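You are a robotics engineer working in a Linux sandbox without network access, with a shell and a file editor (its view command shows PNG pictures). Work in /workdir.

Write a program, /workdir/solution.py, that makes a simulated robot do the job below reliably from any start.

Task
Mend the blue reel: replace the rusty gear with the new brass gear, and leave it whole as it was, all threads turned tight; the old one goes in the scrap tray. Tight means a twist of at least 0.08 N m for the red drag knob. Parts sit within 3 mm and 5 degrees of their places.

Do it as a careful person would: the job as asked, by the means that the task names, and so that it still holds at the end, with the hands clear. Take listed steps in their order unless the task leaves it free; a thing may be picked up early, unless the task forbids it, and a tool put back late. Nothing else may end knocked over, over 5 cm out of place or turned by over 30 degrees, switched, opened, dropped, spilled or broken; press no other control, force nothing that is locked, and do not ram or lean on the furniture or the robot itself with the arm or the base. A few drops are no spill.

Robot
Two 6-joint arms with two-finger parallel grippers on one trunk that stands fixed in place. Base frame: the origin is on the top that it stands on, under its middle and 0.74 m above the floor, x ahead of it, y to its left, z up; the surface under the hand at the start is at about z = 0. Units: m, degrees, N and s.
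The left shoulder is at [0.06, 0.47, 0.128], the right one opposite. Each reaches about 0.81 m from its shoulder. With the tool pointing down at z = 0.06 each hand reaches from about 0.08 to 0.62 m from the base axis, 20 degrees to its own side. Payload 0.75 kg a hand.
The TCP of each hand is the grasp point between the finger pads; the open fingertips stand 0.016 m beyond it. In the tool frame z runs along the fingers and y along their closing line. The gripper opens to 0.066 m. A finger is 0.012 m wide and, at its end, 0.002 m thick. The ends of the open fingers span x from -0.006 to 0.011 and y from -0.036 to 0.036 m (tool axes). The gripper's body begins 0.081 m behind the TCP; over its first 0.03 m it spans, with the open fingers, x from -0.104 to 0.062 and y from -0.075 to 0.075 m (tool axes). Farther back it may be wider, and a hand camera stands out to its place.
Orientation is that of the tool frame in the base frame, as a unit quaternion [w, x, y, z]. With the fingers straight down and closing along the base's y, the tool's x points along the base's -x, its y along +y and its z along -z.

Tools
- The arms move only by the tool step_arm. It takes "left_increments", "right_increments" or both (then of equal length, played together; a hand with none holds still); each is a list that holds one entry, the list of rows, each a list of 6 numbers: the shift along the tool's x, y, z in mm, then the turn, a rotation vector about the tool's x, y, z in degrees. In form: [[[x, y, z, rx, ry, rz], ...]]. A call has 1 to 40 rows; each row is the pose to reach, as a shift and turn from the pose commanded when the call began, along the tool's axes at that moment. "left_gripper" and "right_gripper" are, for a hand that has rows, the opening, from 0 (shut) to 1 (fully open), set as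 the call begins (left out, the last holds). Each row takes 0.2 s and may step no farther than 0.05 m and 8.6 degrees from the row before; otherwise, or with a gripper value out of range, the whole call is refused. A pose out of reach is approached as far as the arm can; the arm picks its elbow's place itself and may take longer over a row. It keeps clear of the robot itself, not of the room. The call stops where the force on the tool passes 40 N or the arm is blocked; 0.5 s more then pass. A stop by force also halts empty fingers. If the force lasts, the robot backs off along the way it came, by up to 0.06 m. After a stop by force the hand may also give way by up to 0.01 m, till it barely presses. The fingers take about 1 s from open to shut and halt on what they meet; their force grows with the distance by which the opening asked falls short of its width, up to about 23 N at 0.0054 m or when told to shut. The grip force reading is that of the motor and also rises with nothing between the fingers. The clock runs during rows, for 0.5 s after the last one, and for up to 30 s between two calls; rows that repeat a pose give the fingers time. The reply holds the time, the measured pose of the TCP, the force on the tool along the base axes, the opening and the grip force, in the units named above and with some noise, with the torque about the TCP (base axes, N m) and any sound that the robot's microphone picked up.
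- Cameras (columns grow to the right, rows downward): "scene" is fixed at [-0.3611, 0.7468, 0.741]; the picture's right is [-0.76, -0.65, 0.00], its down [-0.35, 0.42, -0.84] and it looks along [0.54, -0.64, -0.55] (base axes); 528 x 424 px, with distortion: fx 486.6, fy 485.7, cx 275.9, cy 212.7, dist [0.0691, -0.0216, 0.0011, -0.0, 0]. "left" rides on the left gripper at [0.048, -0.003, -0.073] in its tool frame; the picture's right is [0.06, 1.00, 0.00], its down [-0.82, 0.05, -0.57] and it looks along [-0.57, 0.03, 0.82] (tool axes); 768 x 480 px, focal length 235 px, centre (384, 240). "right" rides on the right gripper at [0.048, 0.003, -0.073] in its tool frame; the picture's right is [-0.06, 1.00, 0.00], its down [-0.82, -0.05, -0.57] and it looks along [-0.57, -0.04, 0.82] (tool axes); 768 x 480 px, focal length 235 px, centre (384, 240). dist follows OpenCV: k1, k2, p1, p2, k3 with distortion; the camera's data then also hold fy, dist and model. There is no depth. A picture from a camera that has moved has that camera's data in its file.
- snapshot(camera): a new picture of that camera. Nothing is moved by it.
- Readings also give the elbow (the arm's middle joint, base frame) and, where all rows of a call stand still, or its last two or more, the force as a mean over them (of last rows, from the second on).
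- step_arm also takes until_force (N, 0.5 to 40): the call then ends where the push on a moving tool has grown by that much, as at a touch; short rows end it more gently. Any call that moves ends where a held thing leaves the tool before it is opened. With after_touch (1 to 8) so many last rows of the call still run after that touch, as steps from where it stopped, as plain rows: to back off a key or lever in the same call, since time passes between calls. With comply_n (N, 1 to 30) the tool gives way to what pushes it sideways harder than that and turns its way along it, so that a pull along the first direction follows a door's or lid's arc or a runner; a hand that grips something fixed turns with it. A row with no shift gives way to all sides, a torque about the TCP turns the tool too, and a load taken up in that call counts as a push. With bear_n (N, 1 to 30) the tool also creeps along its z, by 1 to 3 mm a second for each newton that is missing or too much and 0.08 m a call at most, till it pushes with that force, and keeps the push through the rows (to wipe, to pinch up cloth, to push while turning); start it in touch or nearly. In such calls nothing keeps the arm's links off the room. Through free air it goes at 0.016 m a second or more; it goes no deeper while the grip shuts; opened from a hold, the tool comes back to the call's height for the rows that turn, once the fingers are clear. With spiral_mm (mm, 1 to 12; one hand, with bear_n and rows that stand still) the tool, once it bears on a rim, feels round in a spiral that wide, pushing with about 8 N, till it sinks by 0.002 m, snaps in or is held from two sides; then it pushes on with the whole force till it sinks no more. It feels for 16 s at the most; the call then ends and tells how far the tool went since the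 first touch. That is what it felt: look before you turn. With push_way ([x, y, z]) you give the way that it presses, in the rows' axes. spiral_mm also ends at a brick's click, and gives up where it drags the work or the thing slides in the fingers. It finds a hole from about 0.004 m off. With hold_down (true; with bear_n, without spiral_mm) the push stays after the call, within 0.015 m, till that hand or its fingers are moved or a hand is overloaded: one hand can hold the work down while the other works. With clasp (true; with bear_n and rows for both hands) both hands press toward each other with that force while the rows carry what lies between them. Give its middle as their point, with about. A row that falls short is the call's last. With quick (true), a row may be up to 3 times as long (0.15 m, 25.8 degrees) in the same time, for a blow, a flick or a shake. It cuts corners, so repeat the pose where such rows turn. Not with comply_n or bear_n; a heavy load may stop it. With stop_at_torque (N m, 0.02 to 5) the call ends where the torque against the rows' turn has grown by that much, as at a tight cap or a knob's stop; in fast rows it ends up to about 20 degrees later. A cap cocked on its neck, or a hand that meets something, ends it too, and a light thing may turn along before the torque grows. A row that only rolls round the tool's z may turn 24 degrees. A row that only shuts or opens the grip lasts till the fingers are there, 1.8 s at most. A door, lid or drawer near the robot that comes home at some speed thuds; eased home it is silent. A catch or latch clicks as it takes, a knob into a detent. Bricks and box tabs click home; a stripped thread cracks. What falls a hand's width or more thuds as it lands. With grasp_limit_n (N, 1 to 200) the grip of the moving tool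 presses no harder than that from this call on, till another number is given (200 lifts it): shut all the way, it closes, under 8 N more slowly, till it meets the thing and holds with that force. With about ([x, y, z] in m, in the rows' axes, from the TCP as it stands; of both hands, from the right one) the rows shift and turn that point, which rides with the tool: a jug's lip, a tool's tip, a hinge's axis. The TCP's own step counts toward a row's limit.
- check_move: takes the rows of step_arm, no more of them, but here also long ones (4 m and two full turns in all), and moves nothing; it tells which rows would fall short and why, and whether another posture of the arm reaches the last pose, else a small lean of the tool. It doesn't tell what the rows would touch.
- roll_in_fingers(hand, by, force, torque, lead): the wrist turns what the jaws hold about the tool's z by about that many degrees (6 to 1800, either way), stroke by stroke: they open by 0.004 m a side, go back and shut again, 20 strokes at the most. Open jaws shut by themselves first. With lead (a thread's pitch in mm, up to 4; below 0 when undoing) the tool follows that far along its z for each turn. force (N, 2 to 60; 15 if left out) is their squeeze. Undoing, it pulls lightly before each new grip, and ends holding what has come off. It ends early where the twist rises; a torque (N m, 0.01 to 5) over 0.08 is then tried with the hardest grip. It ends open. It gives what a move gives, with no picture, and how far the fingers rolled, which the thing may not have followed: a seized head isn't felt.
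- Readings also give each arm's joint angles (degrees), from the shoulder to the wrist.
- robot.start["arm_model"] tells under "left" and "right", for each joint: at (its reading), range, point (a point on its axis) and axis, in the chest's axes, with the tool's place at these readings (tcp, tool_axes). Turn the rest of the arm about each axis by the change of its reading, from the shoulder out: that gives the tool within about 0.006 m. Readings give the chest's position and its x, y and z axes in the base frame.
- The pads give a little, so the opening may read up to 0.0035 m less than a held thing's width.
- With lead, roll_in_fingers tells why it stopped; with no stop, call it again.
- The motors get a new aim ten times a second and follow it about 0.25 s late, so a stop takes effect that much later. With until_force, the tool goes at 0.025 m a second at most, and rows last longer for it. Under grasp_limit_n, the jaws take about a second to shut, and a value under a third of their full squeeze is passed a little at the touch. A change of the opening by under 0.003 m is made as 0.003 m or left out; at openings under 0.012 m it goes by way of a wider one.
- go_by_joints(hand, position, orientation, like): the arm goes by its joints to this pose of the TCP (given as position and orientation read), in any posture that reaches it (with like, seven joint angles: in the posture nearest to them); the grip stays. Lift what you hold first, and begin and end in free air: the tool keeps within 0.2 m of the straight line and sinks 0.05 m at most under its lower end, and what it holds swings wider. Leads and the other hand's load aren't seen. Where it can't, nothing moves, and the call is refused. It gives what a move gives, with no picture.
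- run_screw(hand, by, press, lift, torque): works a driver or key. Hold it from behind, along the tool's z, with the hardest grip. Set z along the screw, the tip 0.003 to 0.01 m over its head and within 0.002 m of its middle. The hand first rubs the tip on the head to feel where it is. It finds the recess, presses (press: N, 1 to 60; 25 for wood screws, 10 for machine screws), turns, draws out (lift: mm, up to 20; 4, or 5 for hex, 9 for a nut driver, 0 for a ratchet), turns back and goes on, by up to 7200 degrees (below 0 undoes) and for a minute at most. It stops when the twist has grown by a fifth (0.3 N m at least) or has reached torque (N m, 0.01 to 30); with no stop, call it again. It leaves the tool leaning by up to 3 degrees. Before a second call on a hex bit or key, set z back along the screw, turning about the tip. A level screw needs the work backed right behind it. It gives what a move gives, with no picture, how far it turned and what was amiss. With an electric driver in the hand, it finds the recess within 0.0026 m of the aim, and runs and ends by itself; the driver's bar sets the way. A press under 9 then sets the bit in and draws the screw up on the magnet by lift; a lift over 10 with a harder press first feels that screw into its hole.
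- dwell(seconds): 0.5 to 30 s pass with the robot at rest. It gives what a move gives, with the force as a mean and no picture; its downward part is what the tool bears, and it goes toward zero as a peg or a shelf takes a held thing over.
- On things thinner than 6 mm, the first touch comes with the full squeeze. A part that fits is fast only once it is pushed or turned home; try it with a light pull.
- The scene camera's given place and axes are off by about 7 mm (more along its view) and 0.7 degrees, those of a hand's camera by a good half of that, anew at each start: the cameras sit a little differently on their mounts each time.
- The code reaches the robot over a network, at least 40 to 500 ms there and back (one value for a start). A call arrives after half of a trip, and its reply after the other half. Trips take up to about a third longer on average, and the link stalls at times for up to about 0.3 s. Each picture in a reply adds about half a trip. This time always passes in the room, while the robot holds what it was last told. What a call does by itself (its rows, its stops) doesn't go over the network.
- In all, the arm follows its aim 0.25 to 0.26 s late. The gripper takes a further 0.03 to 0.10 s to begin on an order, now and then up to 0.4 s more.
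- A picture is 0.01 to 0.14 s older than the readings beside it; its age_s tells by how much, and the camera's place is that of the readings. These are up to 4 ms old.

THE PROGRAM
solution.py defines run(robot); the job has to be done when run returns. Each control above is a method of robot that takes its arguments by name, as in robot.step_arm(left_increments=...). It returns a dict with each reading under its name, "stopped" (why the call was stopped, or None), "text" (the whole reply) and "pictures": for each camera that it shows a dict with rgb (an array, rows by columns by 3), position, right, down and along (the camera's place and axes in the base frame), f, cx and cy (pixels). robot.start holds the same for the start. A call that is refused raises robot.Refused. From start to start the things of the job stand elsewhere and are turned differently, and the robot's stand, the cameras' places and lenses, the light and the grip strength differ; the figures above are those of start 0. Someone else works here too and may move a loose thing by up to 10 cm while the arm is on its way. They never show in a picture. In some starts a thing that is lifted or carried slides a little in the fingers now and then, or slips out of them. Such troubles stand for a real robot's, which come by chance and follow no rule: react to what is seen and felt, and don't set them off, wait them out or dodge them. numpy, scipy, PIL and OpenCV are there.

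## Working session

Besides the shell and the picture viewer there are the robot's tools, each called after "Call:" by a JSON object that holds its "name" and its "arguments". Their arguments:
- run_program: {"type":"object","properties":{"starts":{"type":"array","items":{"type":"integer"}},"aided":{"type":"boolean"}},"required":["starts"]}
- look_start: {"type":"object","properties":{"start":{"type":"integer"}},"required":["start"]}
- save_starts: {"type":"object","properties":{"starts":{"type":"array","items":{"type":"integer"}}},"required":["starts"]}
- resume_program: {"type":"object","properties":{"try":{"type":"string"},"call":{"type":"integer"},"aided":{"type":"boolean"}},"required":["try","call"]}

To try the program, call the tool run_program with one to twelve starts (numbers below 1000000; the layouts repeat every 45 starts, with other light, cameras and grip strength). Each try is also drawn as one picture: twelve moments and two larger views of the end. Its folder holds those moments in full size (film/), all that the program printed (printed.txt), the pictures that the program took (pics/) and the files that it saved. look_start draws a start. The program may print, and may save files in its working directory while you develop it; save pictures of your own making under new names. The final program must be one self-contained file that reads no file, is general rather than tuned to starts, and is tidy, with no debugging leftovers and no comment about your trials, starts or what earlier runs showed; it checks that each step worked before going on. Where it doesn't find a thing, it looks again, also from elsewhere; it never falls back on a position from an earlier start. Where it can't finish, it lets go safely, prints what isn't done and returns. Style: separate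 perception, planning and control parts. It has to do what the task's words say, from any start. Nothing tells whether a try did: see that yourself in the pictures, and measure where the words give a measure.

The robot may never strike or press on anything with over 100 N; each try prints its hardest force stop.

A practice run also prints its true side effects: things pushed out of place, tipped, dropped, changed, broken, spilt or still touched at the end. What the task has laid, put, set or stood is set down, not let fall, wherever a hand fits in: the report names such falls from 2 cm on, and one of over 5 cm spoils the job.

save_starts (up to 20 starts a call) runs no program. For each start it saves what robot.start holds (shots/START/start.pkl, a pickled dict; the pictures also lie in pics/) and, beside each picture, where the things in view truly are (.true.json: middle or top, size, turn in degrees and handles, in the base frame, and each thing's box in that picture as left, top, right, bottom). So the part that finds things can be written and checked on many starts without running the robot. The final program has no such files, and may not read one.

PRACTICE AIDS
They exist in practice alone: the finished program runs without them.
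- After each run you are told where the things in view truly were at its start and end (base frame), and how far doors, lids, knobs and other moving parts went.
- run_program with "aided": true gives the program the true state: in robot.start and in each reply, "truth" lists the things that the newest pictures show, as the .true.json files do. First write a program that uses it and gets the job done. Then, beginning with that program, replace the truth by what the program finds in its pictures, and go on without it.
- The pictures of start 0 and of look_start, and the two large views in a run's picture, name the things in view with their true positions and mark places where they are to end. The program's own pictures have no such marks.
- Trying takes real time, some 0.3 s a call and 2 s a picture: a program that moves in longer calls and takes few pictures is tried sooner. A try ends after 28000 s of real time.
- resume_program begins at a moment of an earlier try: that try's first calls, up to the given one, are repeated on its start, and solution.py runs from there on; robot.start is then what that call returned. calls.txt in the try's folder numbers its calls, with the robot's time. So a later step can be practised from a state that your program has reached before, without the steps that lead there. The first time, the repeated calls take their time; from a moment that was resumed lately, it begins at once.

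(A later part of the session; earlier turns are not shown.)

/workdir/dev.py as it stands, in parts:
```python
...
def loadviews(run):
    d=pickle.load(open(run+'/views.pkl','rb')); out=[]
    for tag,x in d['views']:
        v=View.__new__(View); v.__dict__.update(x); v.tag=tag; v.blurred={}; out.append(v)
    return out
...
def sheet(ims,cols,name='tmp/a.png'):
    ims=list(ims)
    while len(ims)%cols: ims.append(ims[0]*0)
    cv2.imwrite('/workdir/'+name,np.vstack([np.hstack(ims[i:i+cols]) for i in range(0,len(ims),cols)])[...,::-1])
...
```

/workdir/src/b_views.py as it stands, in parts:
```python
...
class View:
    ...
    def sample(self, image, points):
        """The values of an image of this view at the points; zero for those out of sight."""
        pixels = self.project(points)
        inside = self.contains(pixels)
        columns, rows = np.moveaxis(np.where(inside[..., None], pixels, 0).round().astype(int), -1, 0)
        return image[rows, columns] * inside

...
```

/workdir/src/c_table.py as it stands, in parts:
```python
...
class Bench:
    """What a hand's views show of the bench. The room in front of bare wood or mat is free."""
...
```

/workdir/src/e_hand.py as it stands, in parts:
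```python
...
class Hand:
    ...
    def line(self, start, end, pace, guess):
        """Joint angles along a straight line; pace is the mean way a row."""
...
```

View /workdir/tmp/a.png

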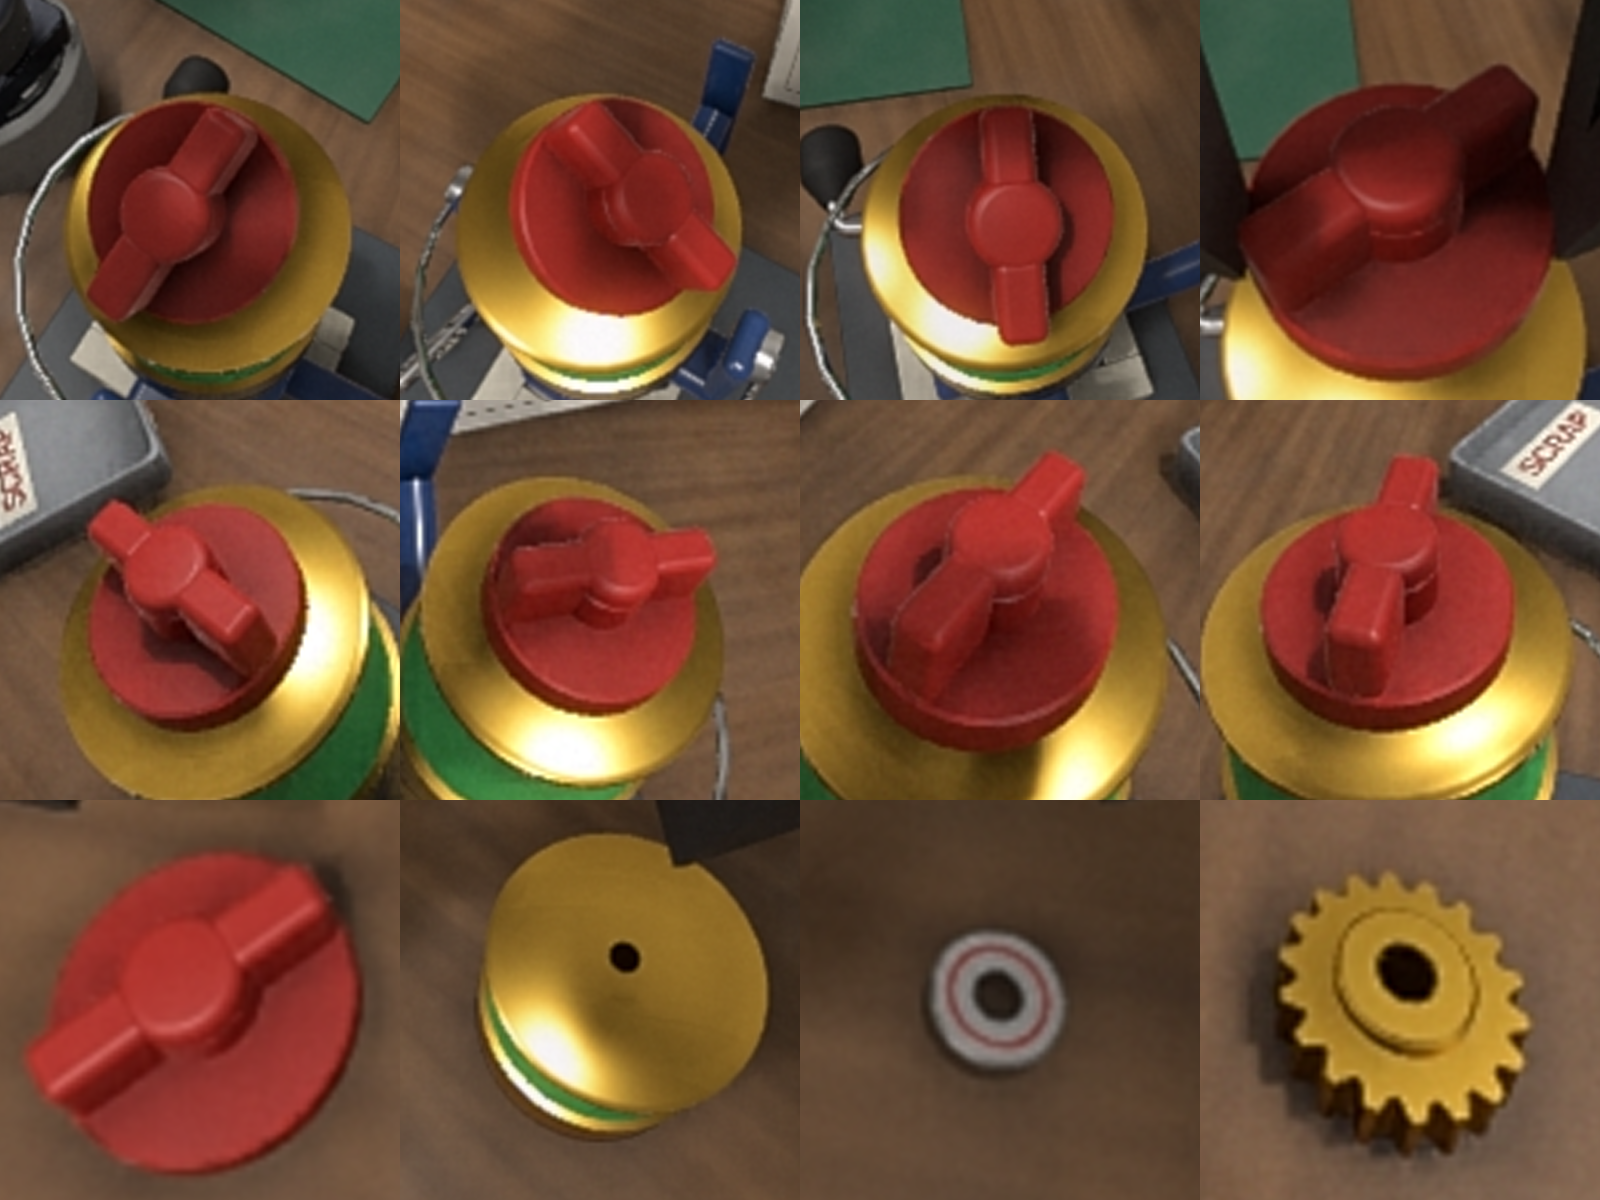

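```bash
cd /workdir && cp -r src old/src_025 && grep -h -A1 "take_from_bench . brass" runs/02[25]_*/log.txt | grep -o "room -\?[0-9]*" | sort | uniq -c | tr '\n' ' '; cat > tmp/cover.py <<'EOF'
exec(open('/workdir/dev.py').read())
ims=[]
for s in (47,89,59):
  run=f'runs/025_start{s}'; A=loadviews(run); row=[]
  X,Y=np.meshgrid(np.arange(.7,-.2,-.002),np.arange(.8,-.8,-.002),indexing='ij'); G=np.stack([X,Y,0*X+.002],-1)
  cnt=np.zeros(X.shape); col=np.zeros(X.shape+(3,)); n=np.zeros(X.shape)
  for side in ('right','left'):
    V=[v for v in A if v.tag.startswith(side+' survey')]; B=Bench(V,np.zeros((0,3)))
    k=sum(np.isin(v.sample(l,G),(1,2))*(np.linalg.norm(G-v.position,axis=-1)<.6) for v,l in B.sights[:len(SURVEY[side])])
    cnt=np.maximum(cnt,k)
    for v,l in B.sights:
        ok=(v.sample(l,G)>0)/np.linalg.norm(G-v.position,axis=-1)**8
        col+=np.stack([v.sample(v.rgb[...,c],G) for c in range(3)],-1)*ok[...,None]; n+=ok
  im=(col/np.maximum(n,1e-9)[...,None]).astype(np.uint8); m=np.array([[0,0,0],[255,0,0],[255,200,0],[0,200,0]],np.uint8)[np.minimum(cnt,3).astype(int)]
  for I in (im,m):
    for y in (.47,-.47):
        for r in (.17,.58): cv2.circle(I,(int((.8-y)/.002),int((.7-.06)/.002)),int(r/.002),(255,255,255),1)
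    cv2.line(I,(0,350),(800,350),(0,255,255),1)
  ims+=[im,m]
sheet(ims,2)
EOF
python3 tmp/cover.py
```

```text
      2 room 17       1 room 19       2 room 20       1 room 25       1 room 26       1 room 4       1 room 5       2 room 6       1 room 7       1 room 8       1 room 94 
```

View /workdir/tmp/a.png

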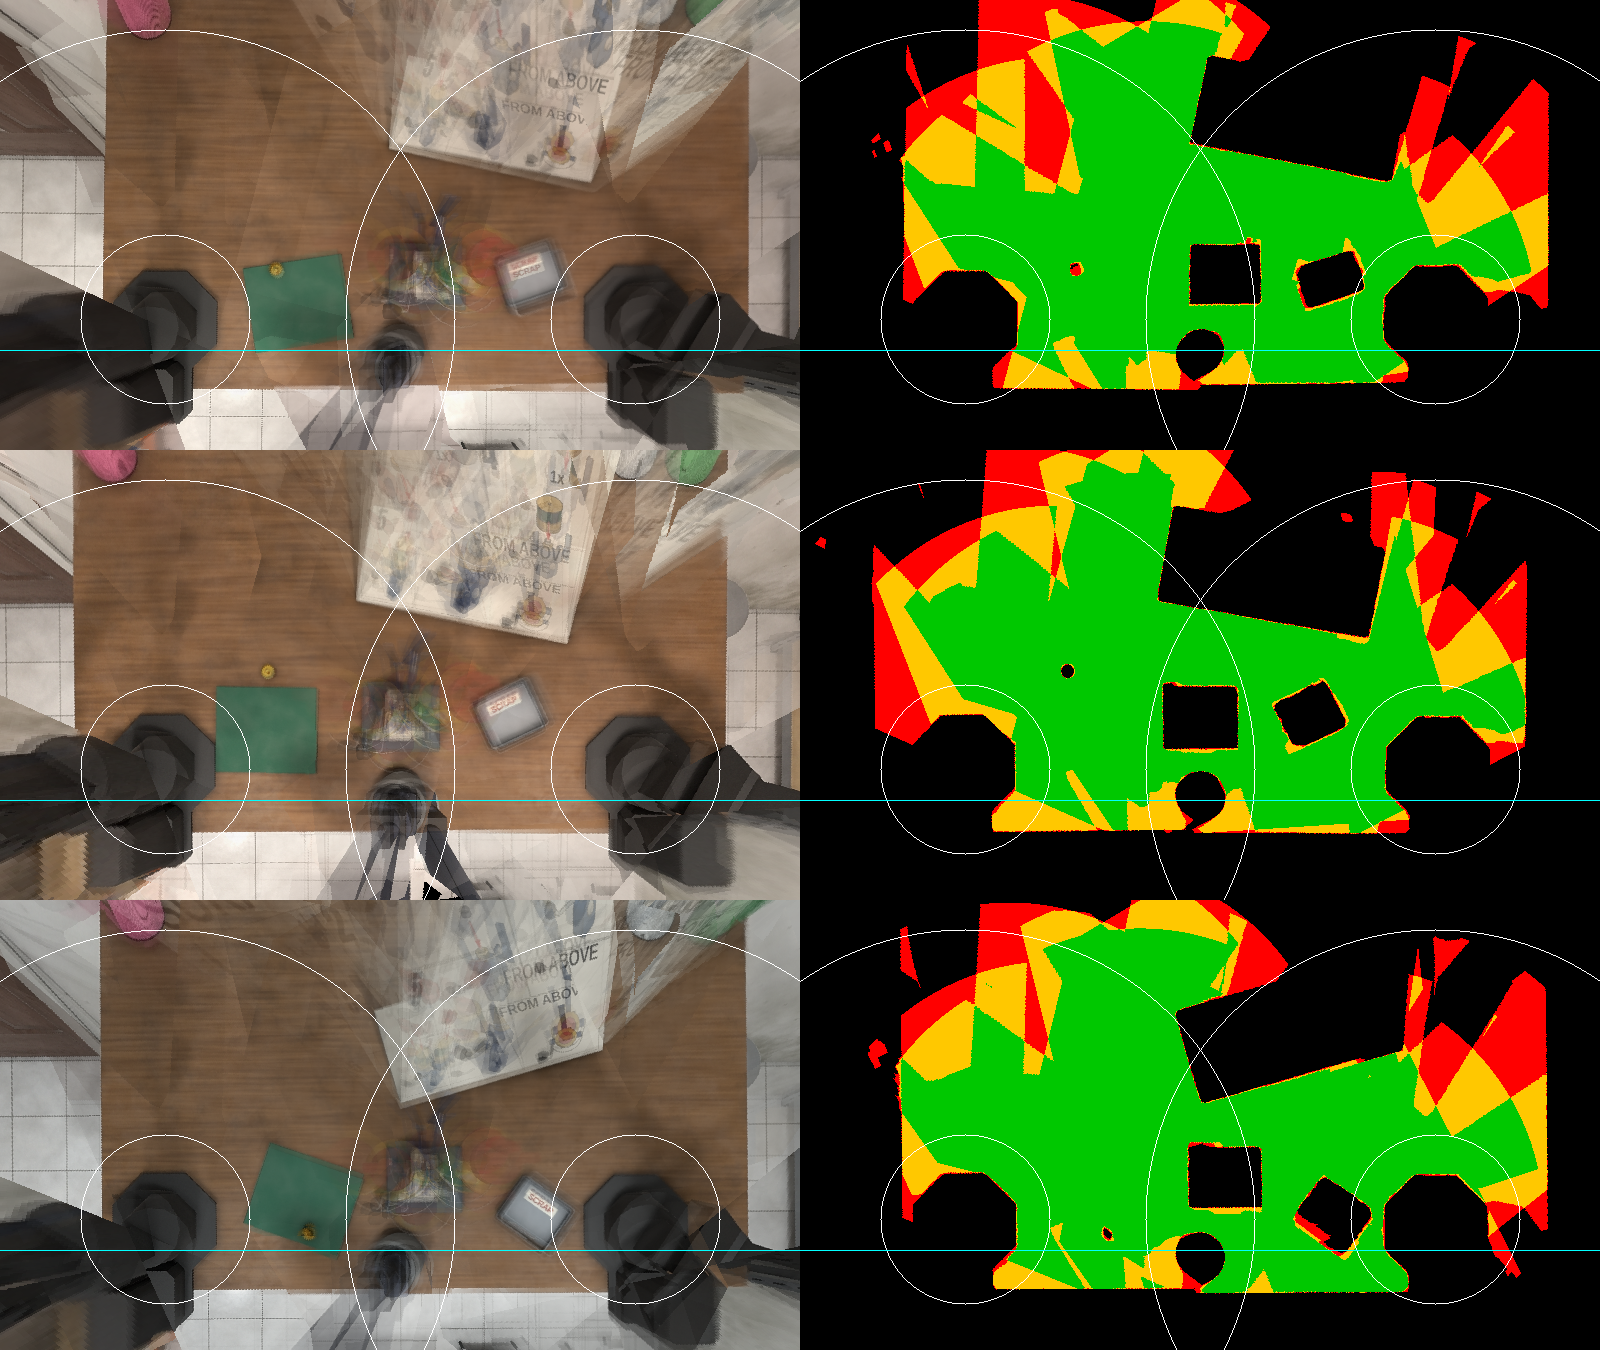

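```bash
cd /workdir && wc -l src/*.py && cat src/a_geometry.py src/b_views.py
```

```text
  149 src/a_geometry.py
  256 src/b_views.py
  185 src/c_parts.py
  116 src/c_table.py
  104 src/d_plan.py
  278 src/e_hand.py
  383 src/f_worker.py
  115 src/g_job.py
 1586 total
"""Replace the rusty gear of the fishing reel with the brass one.

Lengths are in metres and angles in degrees unless a name says otherwise.
Poses are 4 x 4 matrices in the base frame.
"""
from dataclasses import dataclass
from functools import lru_cache

import cv2
import numpy as np
import scipy.sparse as sparse
from scipy.ndimage import distance_transform_edt, map_coordinates, maximum_filter
from scipy.spatial import cKDTree
from scipy.spatial.transform import Rotation

# =============================================================================
# Geometry
# =============================================================================

MM = 0.001
UP = np.array([0.0, 0.0, 1.0])
inv = np.linalg.inv


class Trouble(Exception):
    """A step could not be done."""


def unit(v):
    return v / np.linalg.norm(v, axis=-1, keepdims=True)


def turn(axis, angle):
    return Rotation.from_euler(axis, angle, degrees=True).as_matrix()


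def nearest_rotation(matrix):
    u, _, v = np.linalg.svd(matrix)
    return u @ v


def make_pose(rotation, position):
    pose = np.eye(4)
    pose[:3, :3], pose[:3, 3] = rotation, position
    return pose


def pose_of(step):
    """The pose for a shift in mm and a rotation vector in degrees."""
    return make_pose(Rotation.from_rotvec(step[3:], degrees=True).as_matrix(), np.asarray(step[:3]) * MM)


def step_of(pose):
    """The shift in mm and the rotation vector in degrees of a pose."""
    return np.r_[pose[:3, 3] / MM, Rotation.from_matrix(pose[:3, :3]).as_rotvec(degrees=True)]


def difference(to, start):
    """Shift (mm) and turn (degrees) from one pose to another, along the base axes."""
    return step_of(make_pose(to[:3, :3] @ start[:3, :3].T, to[:3, 3] - start[:3, 3]))


def displaced(pose, step):
    """The pose moved by a shift (mm) and a turn (degrees) along the base axes."""
    change = pose_of(step)
    return make_pose(change[:3, :3] @ pose[:3, :3], pose[:3, 3] + change[:3, 3])


def raised(pose, height):
    return make_pose(pose[:3, :3], pose[:3, 3] + height * UP)


def upright(position):
    return make_pose(np.eye(3), position)


def tilt_of(pose):
    return np.degrees(np.arccos(np.clip(pose[2, 2], -1, 1)))


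def apply(pose, points):
    return np.asarray(points) @ pose[:3, :3].T + pose[:3, 3]


def pointing_down(position, heading, pitch=0.0, roll=0.0):
    """A tool pose with the fingers down and the hand's camera facing the heading."""
    rotation = turn('z', heading) @ turn('y', pitch) @ turn('x', roll) @ np.diag([-1.0, 1.0, -1.0])
    return make_pose(rotation, position)


def heading_of(pose):
    return np.degrees(np.arctan2(-pose[1, 0], -pose[0, 0]))


def cross_matrices(v):
    zero = np.zeros(len(v))
    return np.stack([zero, -v[:, 2], v[:, 1], v[:, 2], zero, -v[:, 0], -v[:, 1], v[:, 0], zero], 1).reshape(-1, 3, 3)


class Chain:
    """The kinematics of one arm's six moving joints."""

    def __init__(self, start, side):
        model = start['arm_model'][side]
        chest = make_pose(nearest_rotation(np.array(start['chest axes']).T), start['chest position'])
        self.moving = [j for j, (low, high) in enumerate(model['range']) if high > low]
        self.home = np.array(model['at'])[self.moving]
        self.limits = np.array(model['range'])[self.moving]
        self.points = apply(chest, np.array(model['point'])[self.moving])
        self.axes = unit(np.array(model['axis'])[self.moving]) @ chest[:3, :3].T
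        self.tool = chest @ make_pose(nearest_rotation(np.array(model['tool_axes']).T), model['tcp'])
        self.shoulder = self.points[1]

    def pose_and_jacobian(self, joints):
        """The tool's pose, and its shift (mm) and turn (degrees) per degree of each joint."""
        frame, points, axes = np.eye(4), [], []
        for point, axis, angle in zip(self.points, self.axes, np.radians(joints - self.home)):
            points.append(apply(frame, point))
            axes.append(frame[:3, :3] @ axis)
            rotation = cv2.Rodrigues(axis * angle)[0]
            frame = frame @ make_pose(rotation, point - rotation @ point)
        pose = frame @ self.tool
        shifts = np.radians(np.cross(axes, pose[:3, 3] - np.array(points))) / MM
        return pose, np.r_[shifts.T, np.array(axes).T]

    def pose(self, joints):
        return self.pose_and_jacobian(joints)[0]

    def solve(self, pose, guess):
        """The joint angles near the guess that reach the pose, or None."""
        joints = np.array(guess, float)
        for _ in range(40):
            now, jacobian = self.pose_and_jacobian(joints)
            miss = difference(pose, now)
            if np.abs(miss).max() < 0.002:
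                inside = (joints > self.limits[:, 0]) & (joints < self.limits[:, 1])
                return joints if inside.all() else None
            change = np.linalg.lstsq(jacobian, miss, rcond=1e-6)[0]
            joints += change * min(1.0, 15 / np.abs(change).max())
        return None

    def refine(self, joints, pose):
        """Joint angles that agree best with the rounded angles and the pose of one reading."""
        now, jacobian = self.pose_and_jacobian(joints)
        weights = 1 / np.array([0.12] * 3 + [0.06] * 3)
        matrix = np.r_[jacobian * weights[:, None], np.eye(6) / 0.04]
        return joints + np.linalg.lstsq(matrix, np.r_[difference(pose, now) * weights, np.zeros(6)], rcond=None)[0]


# =============================================================================
# Perception: cameras and the calibration of an arm from its own pictures
# =============================================================================

class ArmModel:
    """How an arm and its camera truly stand, given what the motors read."""

    # How large the errors usually are: the camera's slip on its mount (mm, degrees), the joints' offsets.
    USUAL_ERRORS = np.array([2.5, 2.5, 3.5, 0.35, 0.35, 0.35, 0.01, 2.0, 2.0, 2.5, 2.5, 2.5])

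    def __init__(self, chain):
        self.chain = chain
        self.errors = np.zeros(len(self.USUAL_ERRORS))

    @property
    def offsets(self):
        return self.errors[6:12]

    def tool(self, joints):
        return self.chain.pose(joints + self.offsets)

    def joints_for(self, pose, guess):
        joints = self.chain.solve(pose, guess + self.offsets)
        return None if joints is None else joints - self.offsets

    def mount(self, view, errors):
        """The camera's pose in the tool frame."""
        return inv(self.chain.pose(view.joints)) @ view.read_pose @ pose_of(errors[:6])

    def camera(self, view, errors):
        return self.chain.pose(view.joints + errors[6:12]) @ self.mount(view, errors)


class View:
    """One picture with the pose of its camera."""

    def __init__(self, picture, joints):
        self.rgb = picture['rgb']
        axes = np.stack([picture['right'], picture['down'], picture['along']], 1)
        self.read_pose = make_pose(nearest_rotation(axes), picture['position'])
        self.pose = self.read_pose
        self.joints = joints
        self.tool = None
        self.focal = np.array([picture['f'], picture.get('fy', picture['f'])])
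        self.centre = np.array([picture['cx'], picture['cy']]) - 0.5
        self.distortion = np.array(picture.get('dist', np.zeros(5)), float)

    def correct(self, model):
        self.pose = model.camera(self, model.errors)
        self.tool = model.tool(self.joints)
        return self

    @property
    def position(self):
        return self.pose[:3, 3]

    @lru_cache(maxsize=24)
    def log_colours(self, blur):
        """The logarithms of the colours, whose differences don't depend on the light, and their spread."""
        logs = np.log(cv2.GaussianBlur(self.rgb.astype(np.float32), (0, 0), blur) + 12)
        return np.dstack([logs, logs.std(-1) * np.float32(1.7)])

    def project(self, points):
        return self.pixels_of((np.asarray(points) - self.position) @ self.pose[:3, :3])

    def pixels_of(self, local):
        """The pixels of points given in the camera's own axes."""
        flat = local[..., :2] / np.maximum(local[..., 2:], 1e-4)
        if self.distortion.any():
            square = np.minimum((flat ** 2).sum(-1, keepdims=True), 1.5)
            flat = flat * (1 + self.distortion[0] * square + self.distortion[1] * square ** 2)
        return flat * self.focal + self.centre

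    def rays(self, pixels):
        bent = (np.asarray(pixels, float) - self.centre) / self.focal
        flat = bent
        for _ in range(4 if self.distortion.any() else 0):
            square = (flat ** 2).sum(-1, keepdims=True)
            flat = bent / (1 + self.distortion[0] * square + self.distortion[1] * square ** 2)
        return unit(np.concatenate([flat, np.ones(flat.shape[:-1] + (1,))], -1) @ self.pose[:3, :3].T)

    def on_level(self, pixels, height):
        """Where the rays through the pixels meet the level plane at this height."""
        rays = self.rays(pixels)
        return self.position + rays * (height - self.position[2]) / np.minimum(rays[..., 2:], -1e-3)

    def sample(self, image, points):
        """The values of an image of this view at the points; zero for those out of sight."""
        pixels = self.project(points)
        inside = self.contains(pixels)
        columns, rows = np.moveaxis(np.where(inside[..., None], pixels, 0).round().astype(int), -1, 0)
        return image[rows, columns] * inside

    def contains(self, pixels, margin=2):
        rows, columns = self.rgb.shape[:2]
        return ((pixels >= margin) & (pixels <= np.array([columns, rows]) - 1 - margin)).all(-1)


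def meeting_point(origins, rays):
    """The point nearest to all rays, and the angle in degrees by which the rays spread."""
    across = np.eye(3) - rays[:, :, None] * rays[:, None, :]
    spread = np.degrees(np.sqrt(max(np.linalg.eigvalsh(across.mean(0))[0], 0)))
    return np.linalg.solve(across.sum(0) + 1e-9 * np.eye(3), np.einsum('nij,nj->i', across, origins)), spread


def finger_shadow(views):
    """The pixels that stay dark in all views: the hand's own open fingers."""
    greys = np.stack([cv2.GaussianBlur(cv2.cvtColor(v.rgb, cv2.COLOR_RGB2GRAY), (0, 0), 1) for v in views])
    brightest = np.percentile(greys, 90, axis=0)
    return brightest < 0.45 * np.median(brightest[:len(brightest) // 3])


FINGERTIPS = np.array([[3, -33, 16], [3, 33, 16]]) * MM     # the middle of each open finger's end


def find_fingertips(views, mount):
    """The pixels at which the ends of the open fingers show."""
    greys = np.stack([cv2.cvtColor(v.rgb, cv2.COLOR_RGB2GRAY) for v in views]).astype(np.float32)
    brightness = cv2.GaussianBlur(np.percentile(greys, 80, axis=0).astype(np.float32), (0, 0), 0.7)
    found = []
    for tip, side in zip(FINGERTIPS, (-1, 1)):
        corners = tip + np.array([[5, 8.9 * side, -7.3], [5, 0, 0], [-5, 0, 0], [-7.7, 0, -17]]) * MM
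        outline = views[0].pixels_of(apply(inv(mount), corners))
        along = np.diff(outline, axis=0)
        probes = (outline[:-1, None] + along[:, None] * np.linspace(0.1, 0.9, 12)[:, None]).reshape(-1, 2)
        outward = np.repeat(side * unit(along[:, ::-1] * [-1, 1]), 12, axis=0)
        shift = np.zeros(2)
        for reach, step in ((36, 1.0), (1.5, 0.1)):
            steps = np.arange(-reach, reach + step, step)
            shifts = shift + np.stack(np.meshgrid(steps, steps), -1).reshape(-1, 2)
            outside, inside = (map_coordinates(brightness, (shifts[:, None] + probes + way * outward).T[::-1], order=1)
                               for way in (1, -1))
            shift = shifts[np.sqrt(np.maximum(outside - inside, 0)).sum(0).argmax()]
        found.append(views[0].pixels_of(apply(inv(mount), tip)) + shift)
    return np.array(found)


def find_features(view, hidden):
    grey = cv2.cvtColor(view.rgb, cv2.COLOR_RGB2GRAY)
    grey = cv2.convertScaleAbs(grey, alpha=float(np.clip(235 / np.percentile(grey, 98), 1, 3)))
    sift = cv2.SIFT_create(nfeatures=1500, contrastThreshold=0.012, enable_precise_upscale=True)
    keys, marks = sift.detectAndCompute(grey, (~hidden).astype(np.uint8))
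    if marks is None:
        return np.zeros((0, 2)), np.zeros(0), np.zeros((0, 128), np.float32)
    marks = np.sqrt(marks / (marks.sum(1, keepdims=True) + 1e-9))
    return np.array([k.pt for k in keys]), np.array([k.size for k in keys]), marks


def match_features(first, second, features_1, features_2, slack):
    """Pairs of like features whose rays meet within the slack (pixels)."""
    if min(len(features_1[0]), len(features_2[0])) < 2:
        return []
    rays_1, rays_2 = first.rays(features_1[0]), second.rays(features_2[0])
    baseline = unit(second.position - first.position + 1e-9)
    off_plane = np.abs(unit(np.cross(baseline, rays_1)) @ rays_2.T) * first.focal[0]
    diverging = (rays_2 @ baseline)[None] > (rays_1 @ baseline)[:, None] + slack / first.focal[0]
    likeness = np.where((off_plane < slack) & ~diverging, features_1[2] @ features_2[2].T, 0)
    best = likeness.argmax(1)
    runner_up, winner = np.sqrt(np.maximum(2 - 2 * np.partition(likeness, -2, axis=1)[:, -2:], 0)).T
    good = (winner < 0.75 * runner_up) & (winner < 0.45) & (likeness.argmax(0)[best] == np.arange(len(best)))
    return list(zip(np.nonzero(good)[0], best[good]))


def link_features(views, features, slack):
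    """Points seen in three or more views, and the sightings (view, point, column, row, size)."""
    first = np.cumsum([0] + [len(f[0]) for f in features])
    links = [(first[i] + a, first[j] + b) for i in range(len(views)) for j in range(i)
             for a, b in match_features(views[i], views[j], features[i], features[j], slack)]
    links = np.array(links, int).reshape(-1, 2)
    graph = sparse.coo_matrix((np.ones(len(links)), links.T), shape=(first[-1], first[-1]))
    labels = sparse.csgraph.connected_components(graph, directed=False)[1]
    seen_in = np.repeat(np.arange(len(views)), np.diff(first))
    pixels, sizes = (np.concatenate([f[k] for f in features]) for k in (0, 1))
    rays = np.concatenate([v.rays(f[0]) for v, f in zip(views, features)])
    origins = np.array([v.position for v in views])[seen_in]
    points, sightings = [], []
    for label in np.nonzero(np.bincount(labels) >= 3)[0]:
        track = np.nonzero(labels == label)[0]
        track = track[np.bincount(seen_in[track])[seen_in[track]] == 1]
        if len(track) < 3:
            continue
        point, spread = meeting_point(origins[track], rays[track])
        if spread > 1.5 and (((point - origins[track]) * rays[track]).sum(1) > 0.04).all():
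            sightings += [(seen_in[k], len(points), *pixels[k], sizes[k]) for k in track]
            points.append(point)
    return np.array(points).reshape(-1, 3), np.array(sightings).reshape(-1, 5)


def block_matrix(blocks, columns, count):
    """A sparse matrix with one block in each block row."""
    return sparse.bsr_matrix((blocks, columns, np.arange(len(blocks) + 1)),
                             shape=(len(blocks) * blocks.shape[1], count * blocks.shape[2])).tocsr()


def adjust_bundle(model, views, points, sightings, fingertips, tolerance):
    """Fit the arm's errors and the points to the sightings; returns the points that fit."""
    view_of, point_of = sightings[:, 0].astype(int), sightings[:, 1].astype(int)
    sharpness = 1 / (0.3 * np.maximum(sightings[:, 4] / 3, 1))
    focal, centre = views[0].focal, views[0].centre
    count = len(model.errors)
    spread = np.r_[model.USUAL_ERRORS, np.tile([0.15] * 3 + [0.02] * 3, len(views))]
    unknowns = np.r_[model.errors, np.zeros(6 * len(views))]

    def fingertip_miss(errors):
        return (views[0].pixels_of(apply(inv(model.mount(views[0], errors)), FINGERTIPS)) - fingertips).ravel() / 0.4

    nudged = model.errors + np.eye(count) / 100
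    slopes = [[difference(model.camera(v, errors), model.camera(v, model.errors)) * 100 for errors in nudged]
              for v in views]
    to_poses = sparse.hstack([sparse.csr_matrix(np.transpose(slopes, (0, 2, 1)).reshape(-1, count)),
                              sparse.identity(6 * len(views))]).tocsr()
    to_tips = np.zeros((4, len(unknowns)))
    to_tips[:, :count] = np.transpose([(fingertip_miss(errors) - fingertip_miss(model.errors)) * 100 for errors in nudged])
    for round_ in range(16):
        poses = np.array([displaced(model.camera(v, unknowns[:count]), jitter)
                          for v, jitter in zip(views, unknowns[count:].reshape(-1, 6))])[view_of]
        arm = points[point_of] - poses[:, :3, 3]
        local = np.einsum('nji,nj->ni', poses[:, :3, :3], arm)
        depth = np.maximum(local[:, 2:], 0.01)
        miss = local[:, :2] / depth * focal + centre - sightings[:, 2:4]
        scale = max(0.5, tolerance * 0.65 ** round_)
        weight = sharpness / np.sqrt(1 + (miss ** 2).sum(1) / scale ** 2)
        slope = np.concatenate([np.broadcast_to(np.eye(2), (len(arm), 2, 2)), (-local[:, :2] / depth)[..., None]], 2)
        by_point = (slope * (focal * weight[:, None] / depth)[..., None]) @ poses[:, :3, :3].transpose(0, 2, 1)
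        by_pose = np.concatenate([-by_point * MM, np.radians(by_point @ cross_matrices(arm))], 2)
        a = block_matrix(by_pose, view_of, len(views)) @ to_poses
        b = block_matrix(by_point, point_of, len(points))
        residual = (miss * weight[:, None]).ravel()
        firmness = np.zeros((len(points), 3, 3))
        np.add.at(firmness, point_of, by_point.transpose(0, 2, 1) @ by_point)
        firmness += np.eye(3) * (100 + 1e-6 * np.trace(firmness, axis1=1, axis2=2))[:, None, None]
        looseness = block_matrix(inv(firmness), np.arange(len(points)), len(points))
        coupling, pull = a.T @ b, b.T @ residual
        normal = (a.T @ a - coupling @ looseness @ coupling.T).toarray() + to_tips.T @ to_tips + np.diag(spread ** -2)
        gradient = (a.T @ residual - coupling @ (looseness @ pull) + to_tips.T @ fingertip_miss(unknowns[:count])
                    + unknowns / spread ** 2)
        change = -np.linalg.solve(normal, gradient)
        unknowns += change
        points = points - (looseness @ (pull + coupling.T @ change)).reshape(-1, 3)
    model.errors = unknowns[:count]
    return points[np.bincount(point_of, np.linalg.norm(miss, axis=1) < 0.8, len(points)) >= 3]


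def calibrate(model, views):
    """Learn the arm's errors from overlapping views with open fingers; returns the points seen."""
    hidden = cv2.dilate(finger_shadow(views).astype(np.uint8), np.ones((9, 9), np.uint8)) > 0
    features = [find_features(view, hidden) for view in views]
    fingertips = find_fingertips(views, model.mount(views[0], np.zeros(6)))
    for slack in (20, 2):
        points, sightings = link_features([v.correct(model) for v in views], features, slack)
        if len(points) < 20:
            return points
        points = adjust_bundle(model, views, points, sightings, fingertips, slack)
    for view in views:
        view.correct(model)
    return points
```

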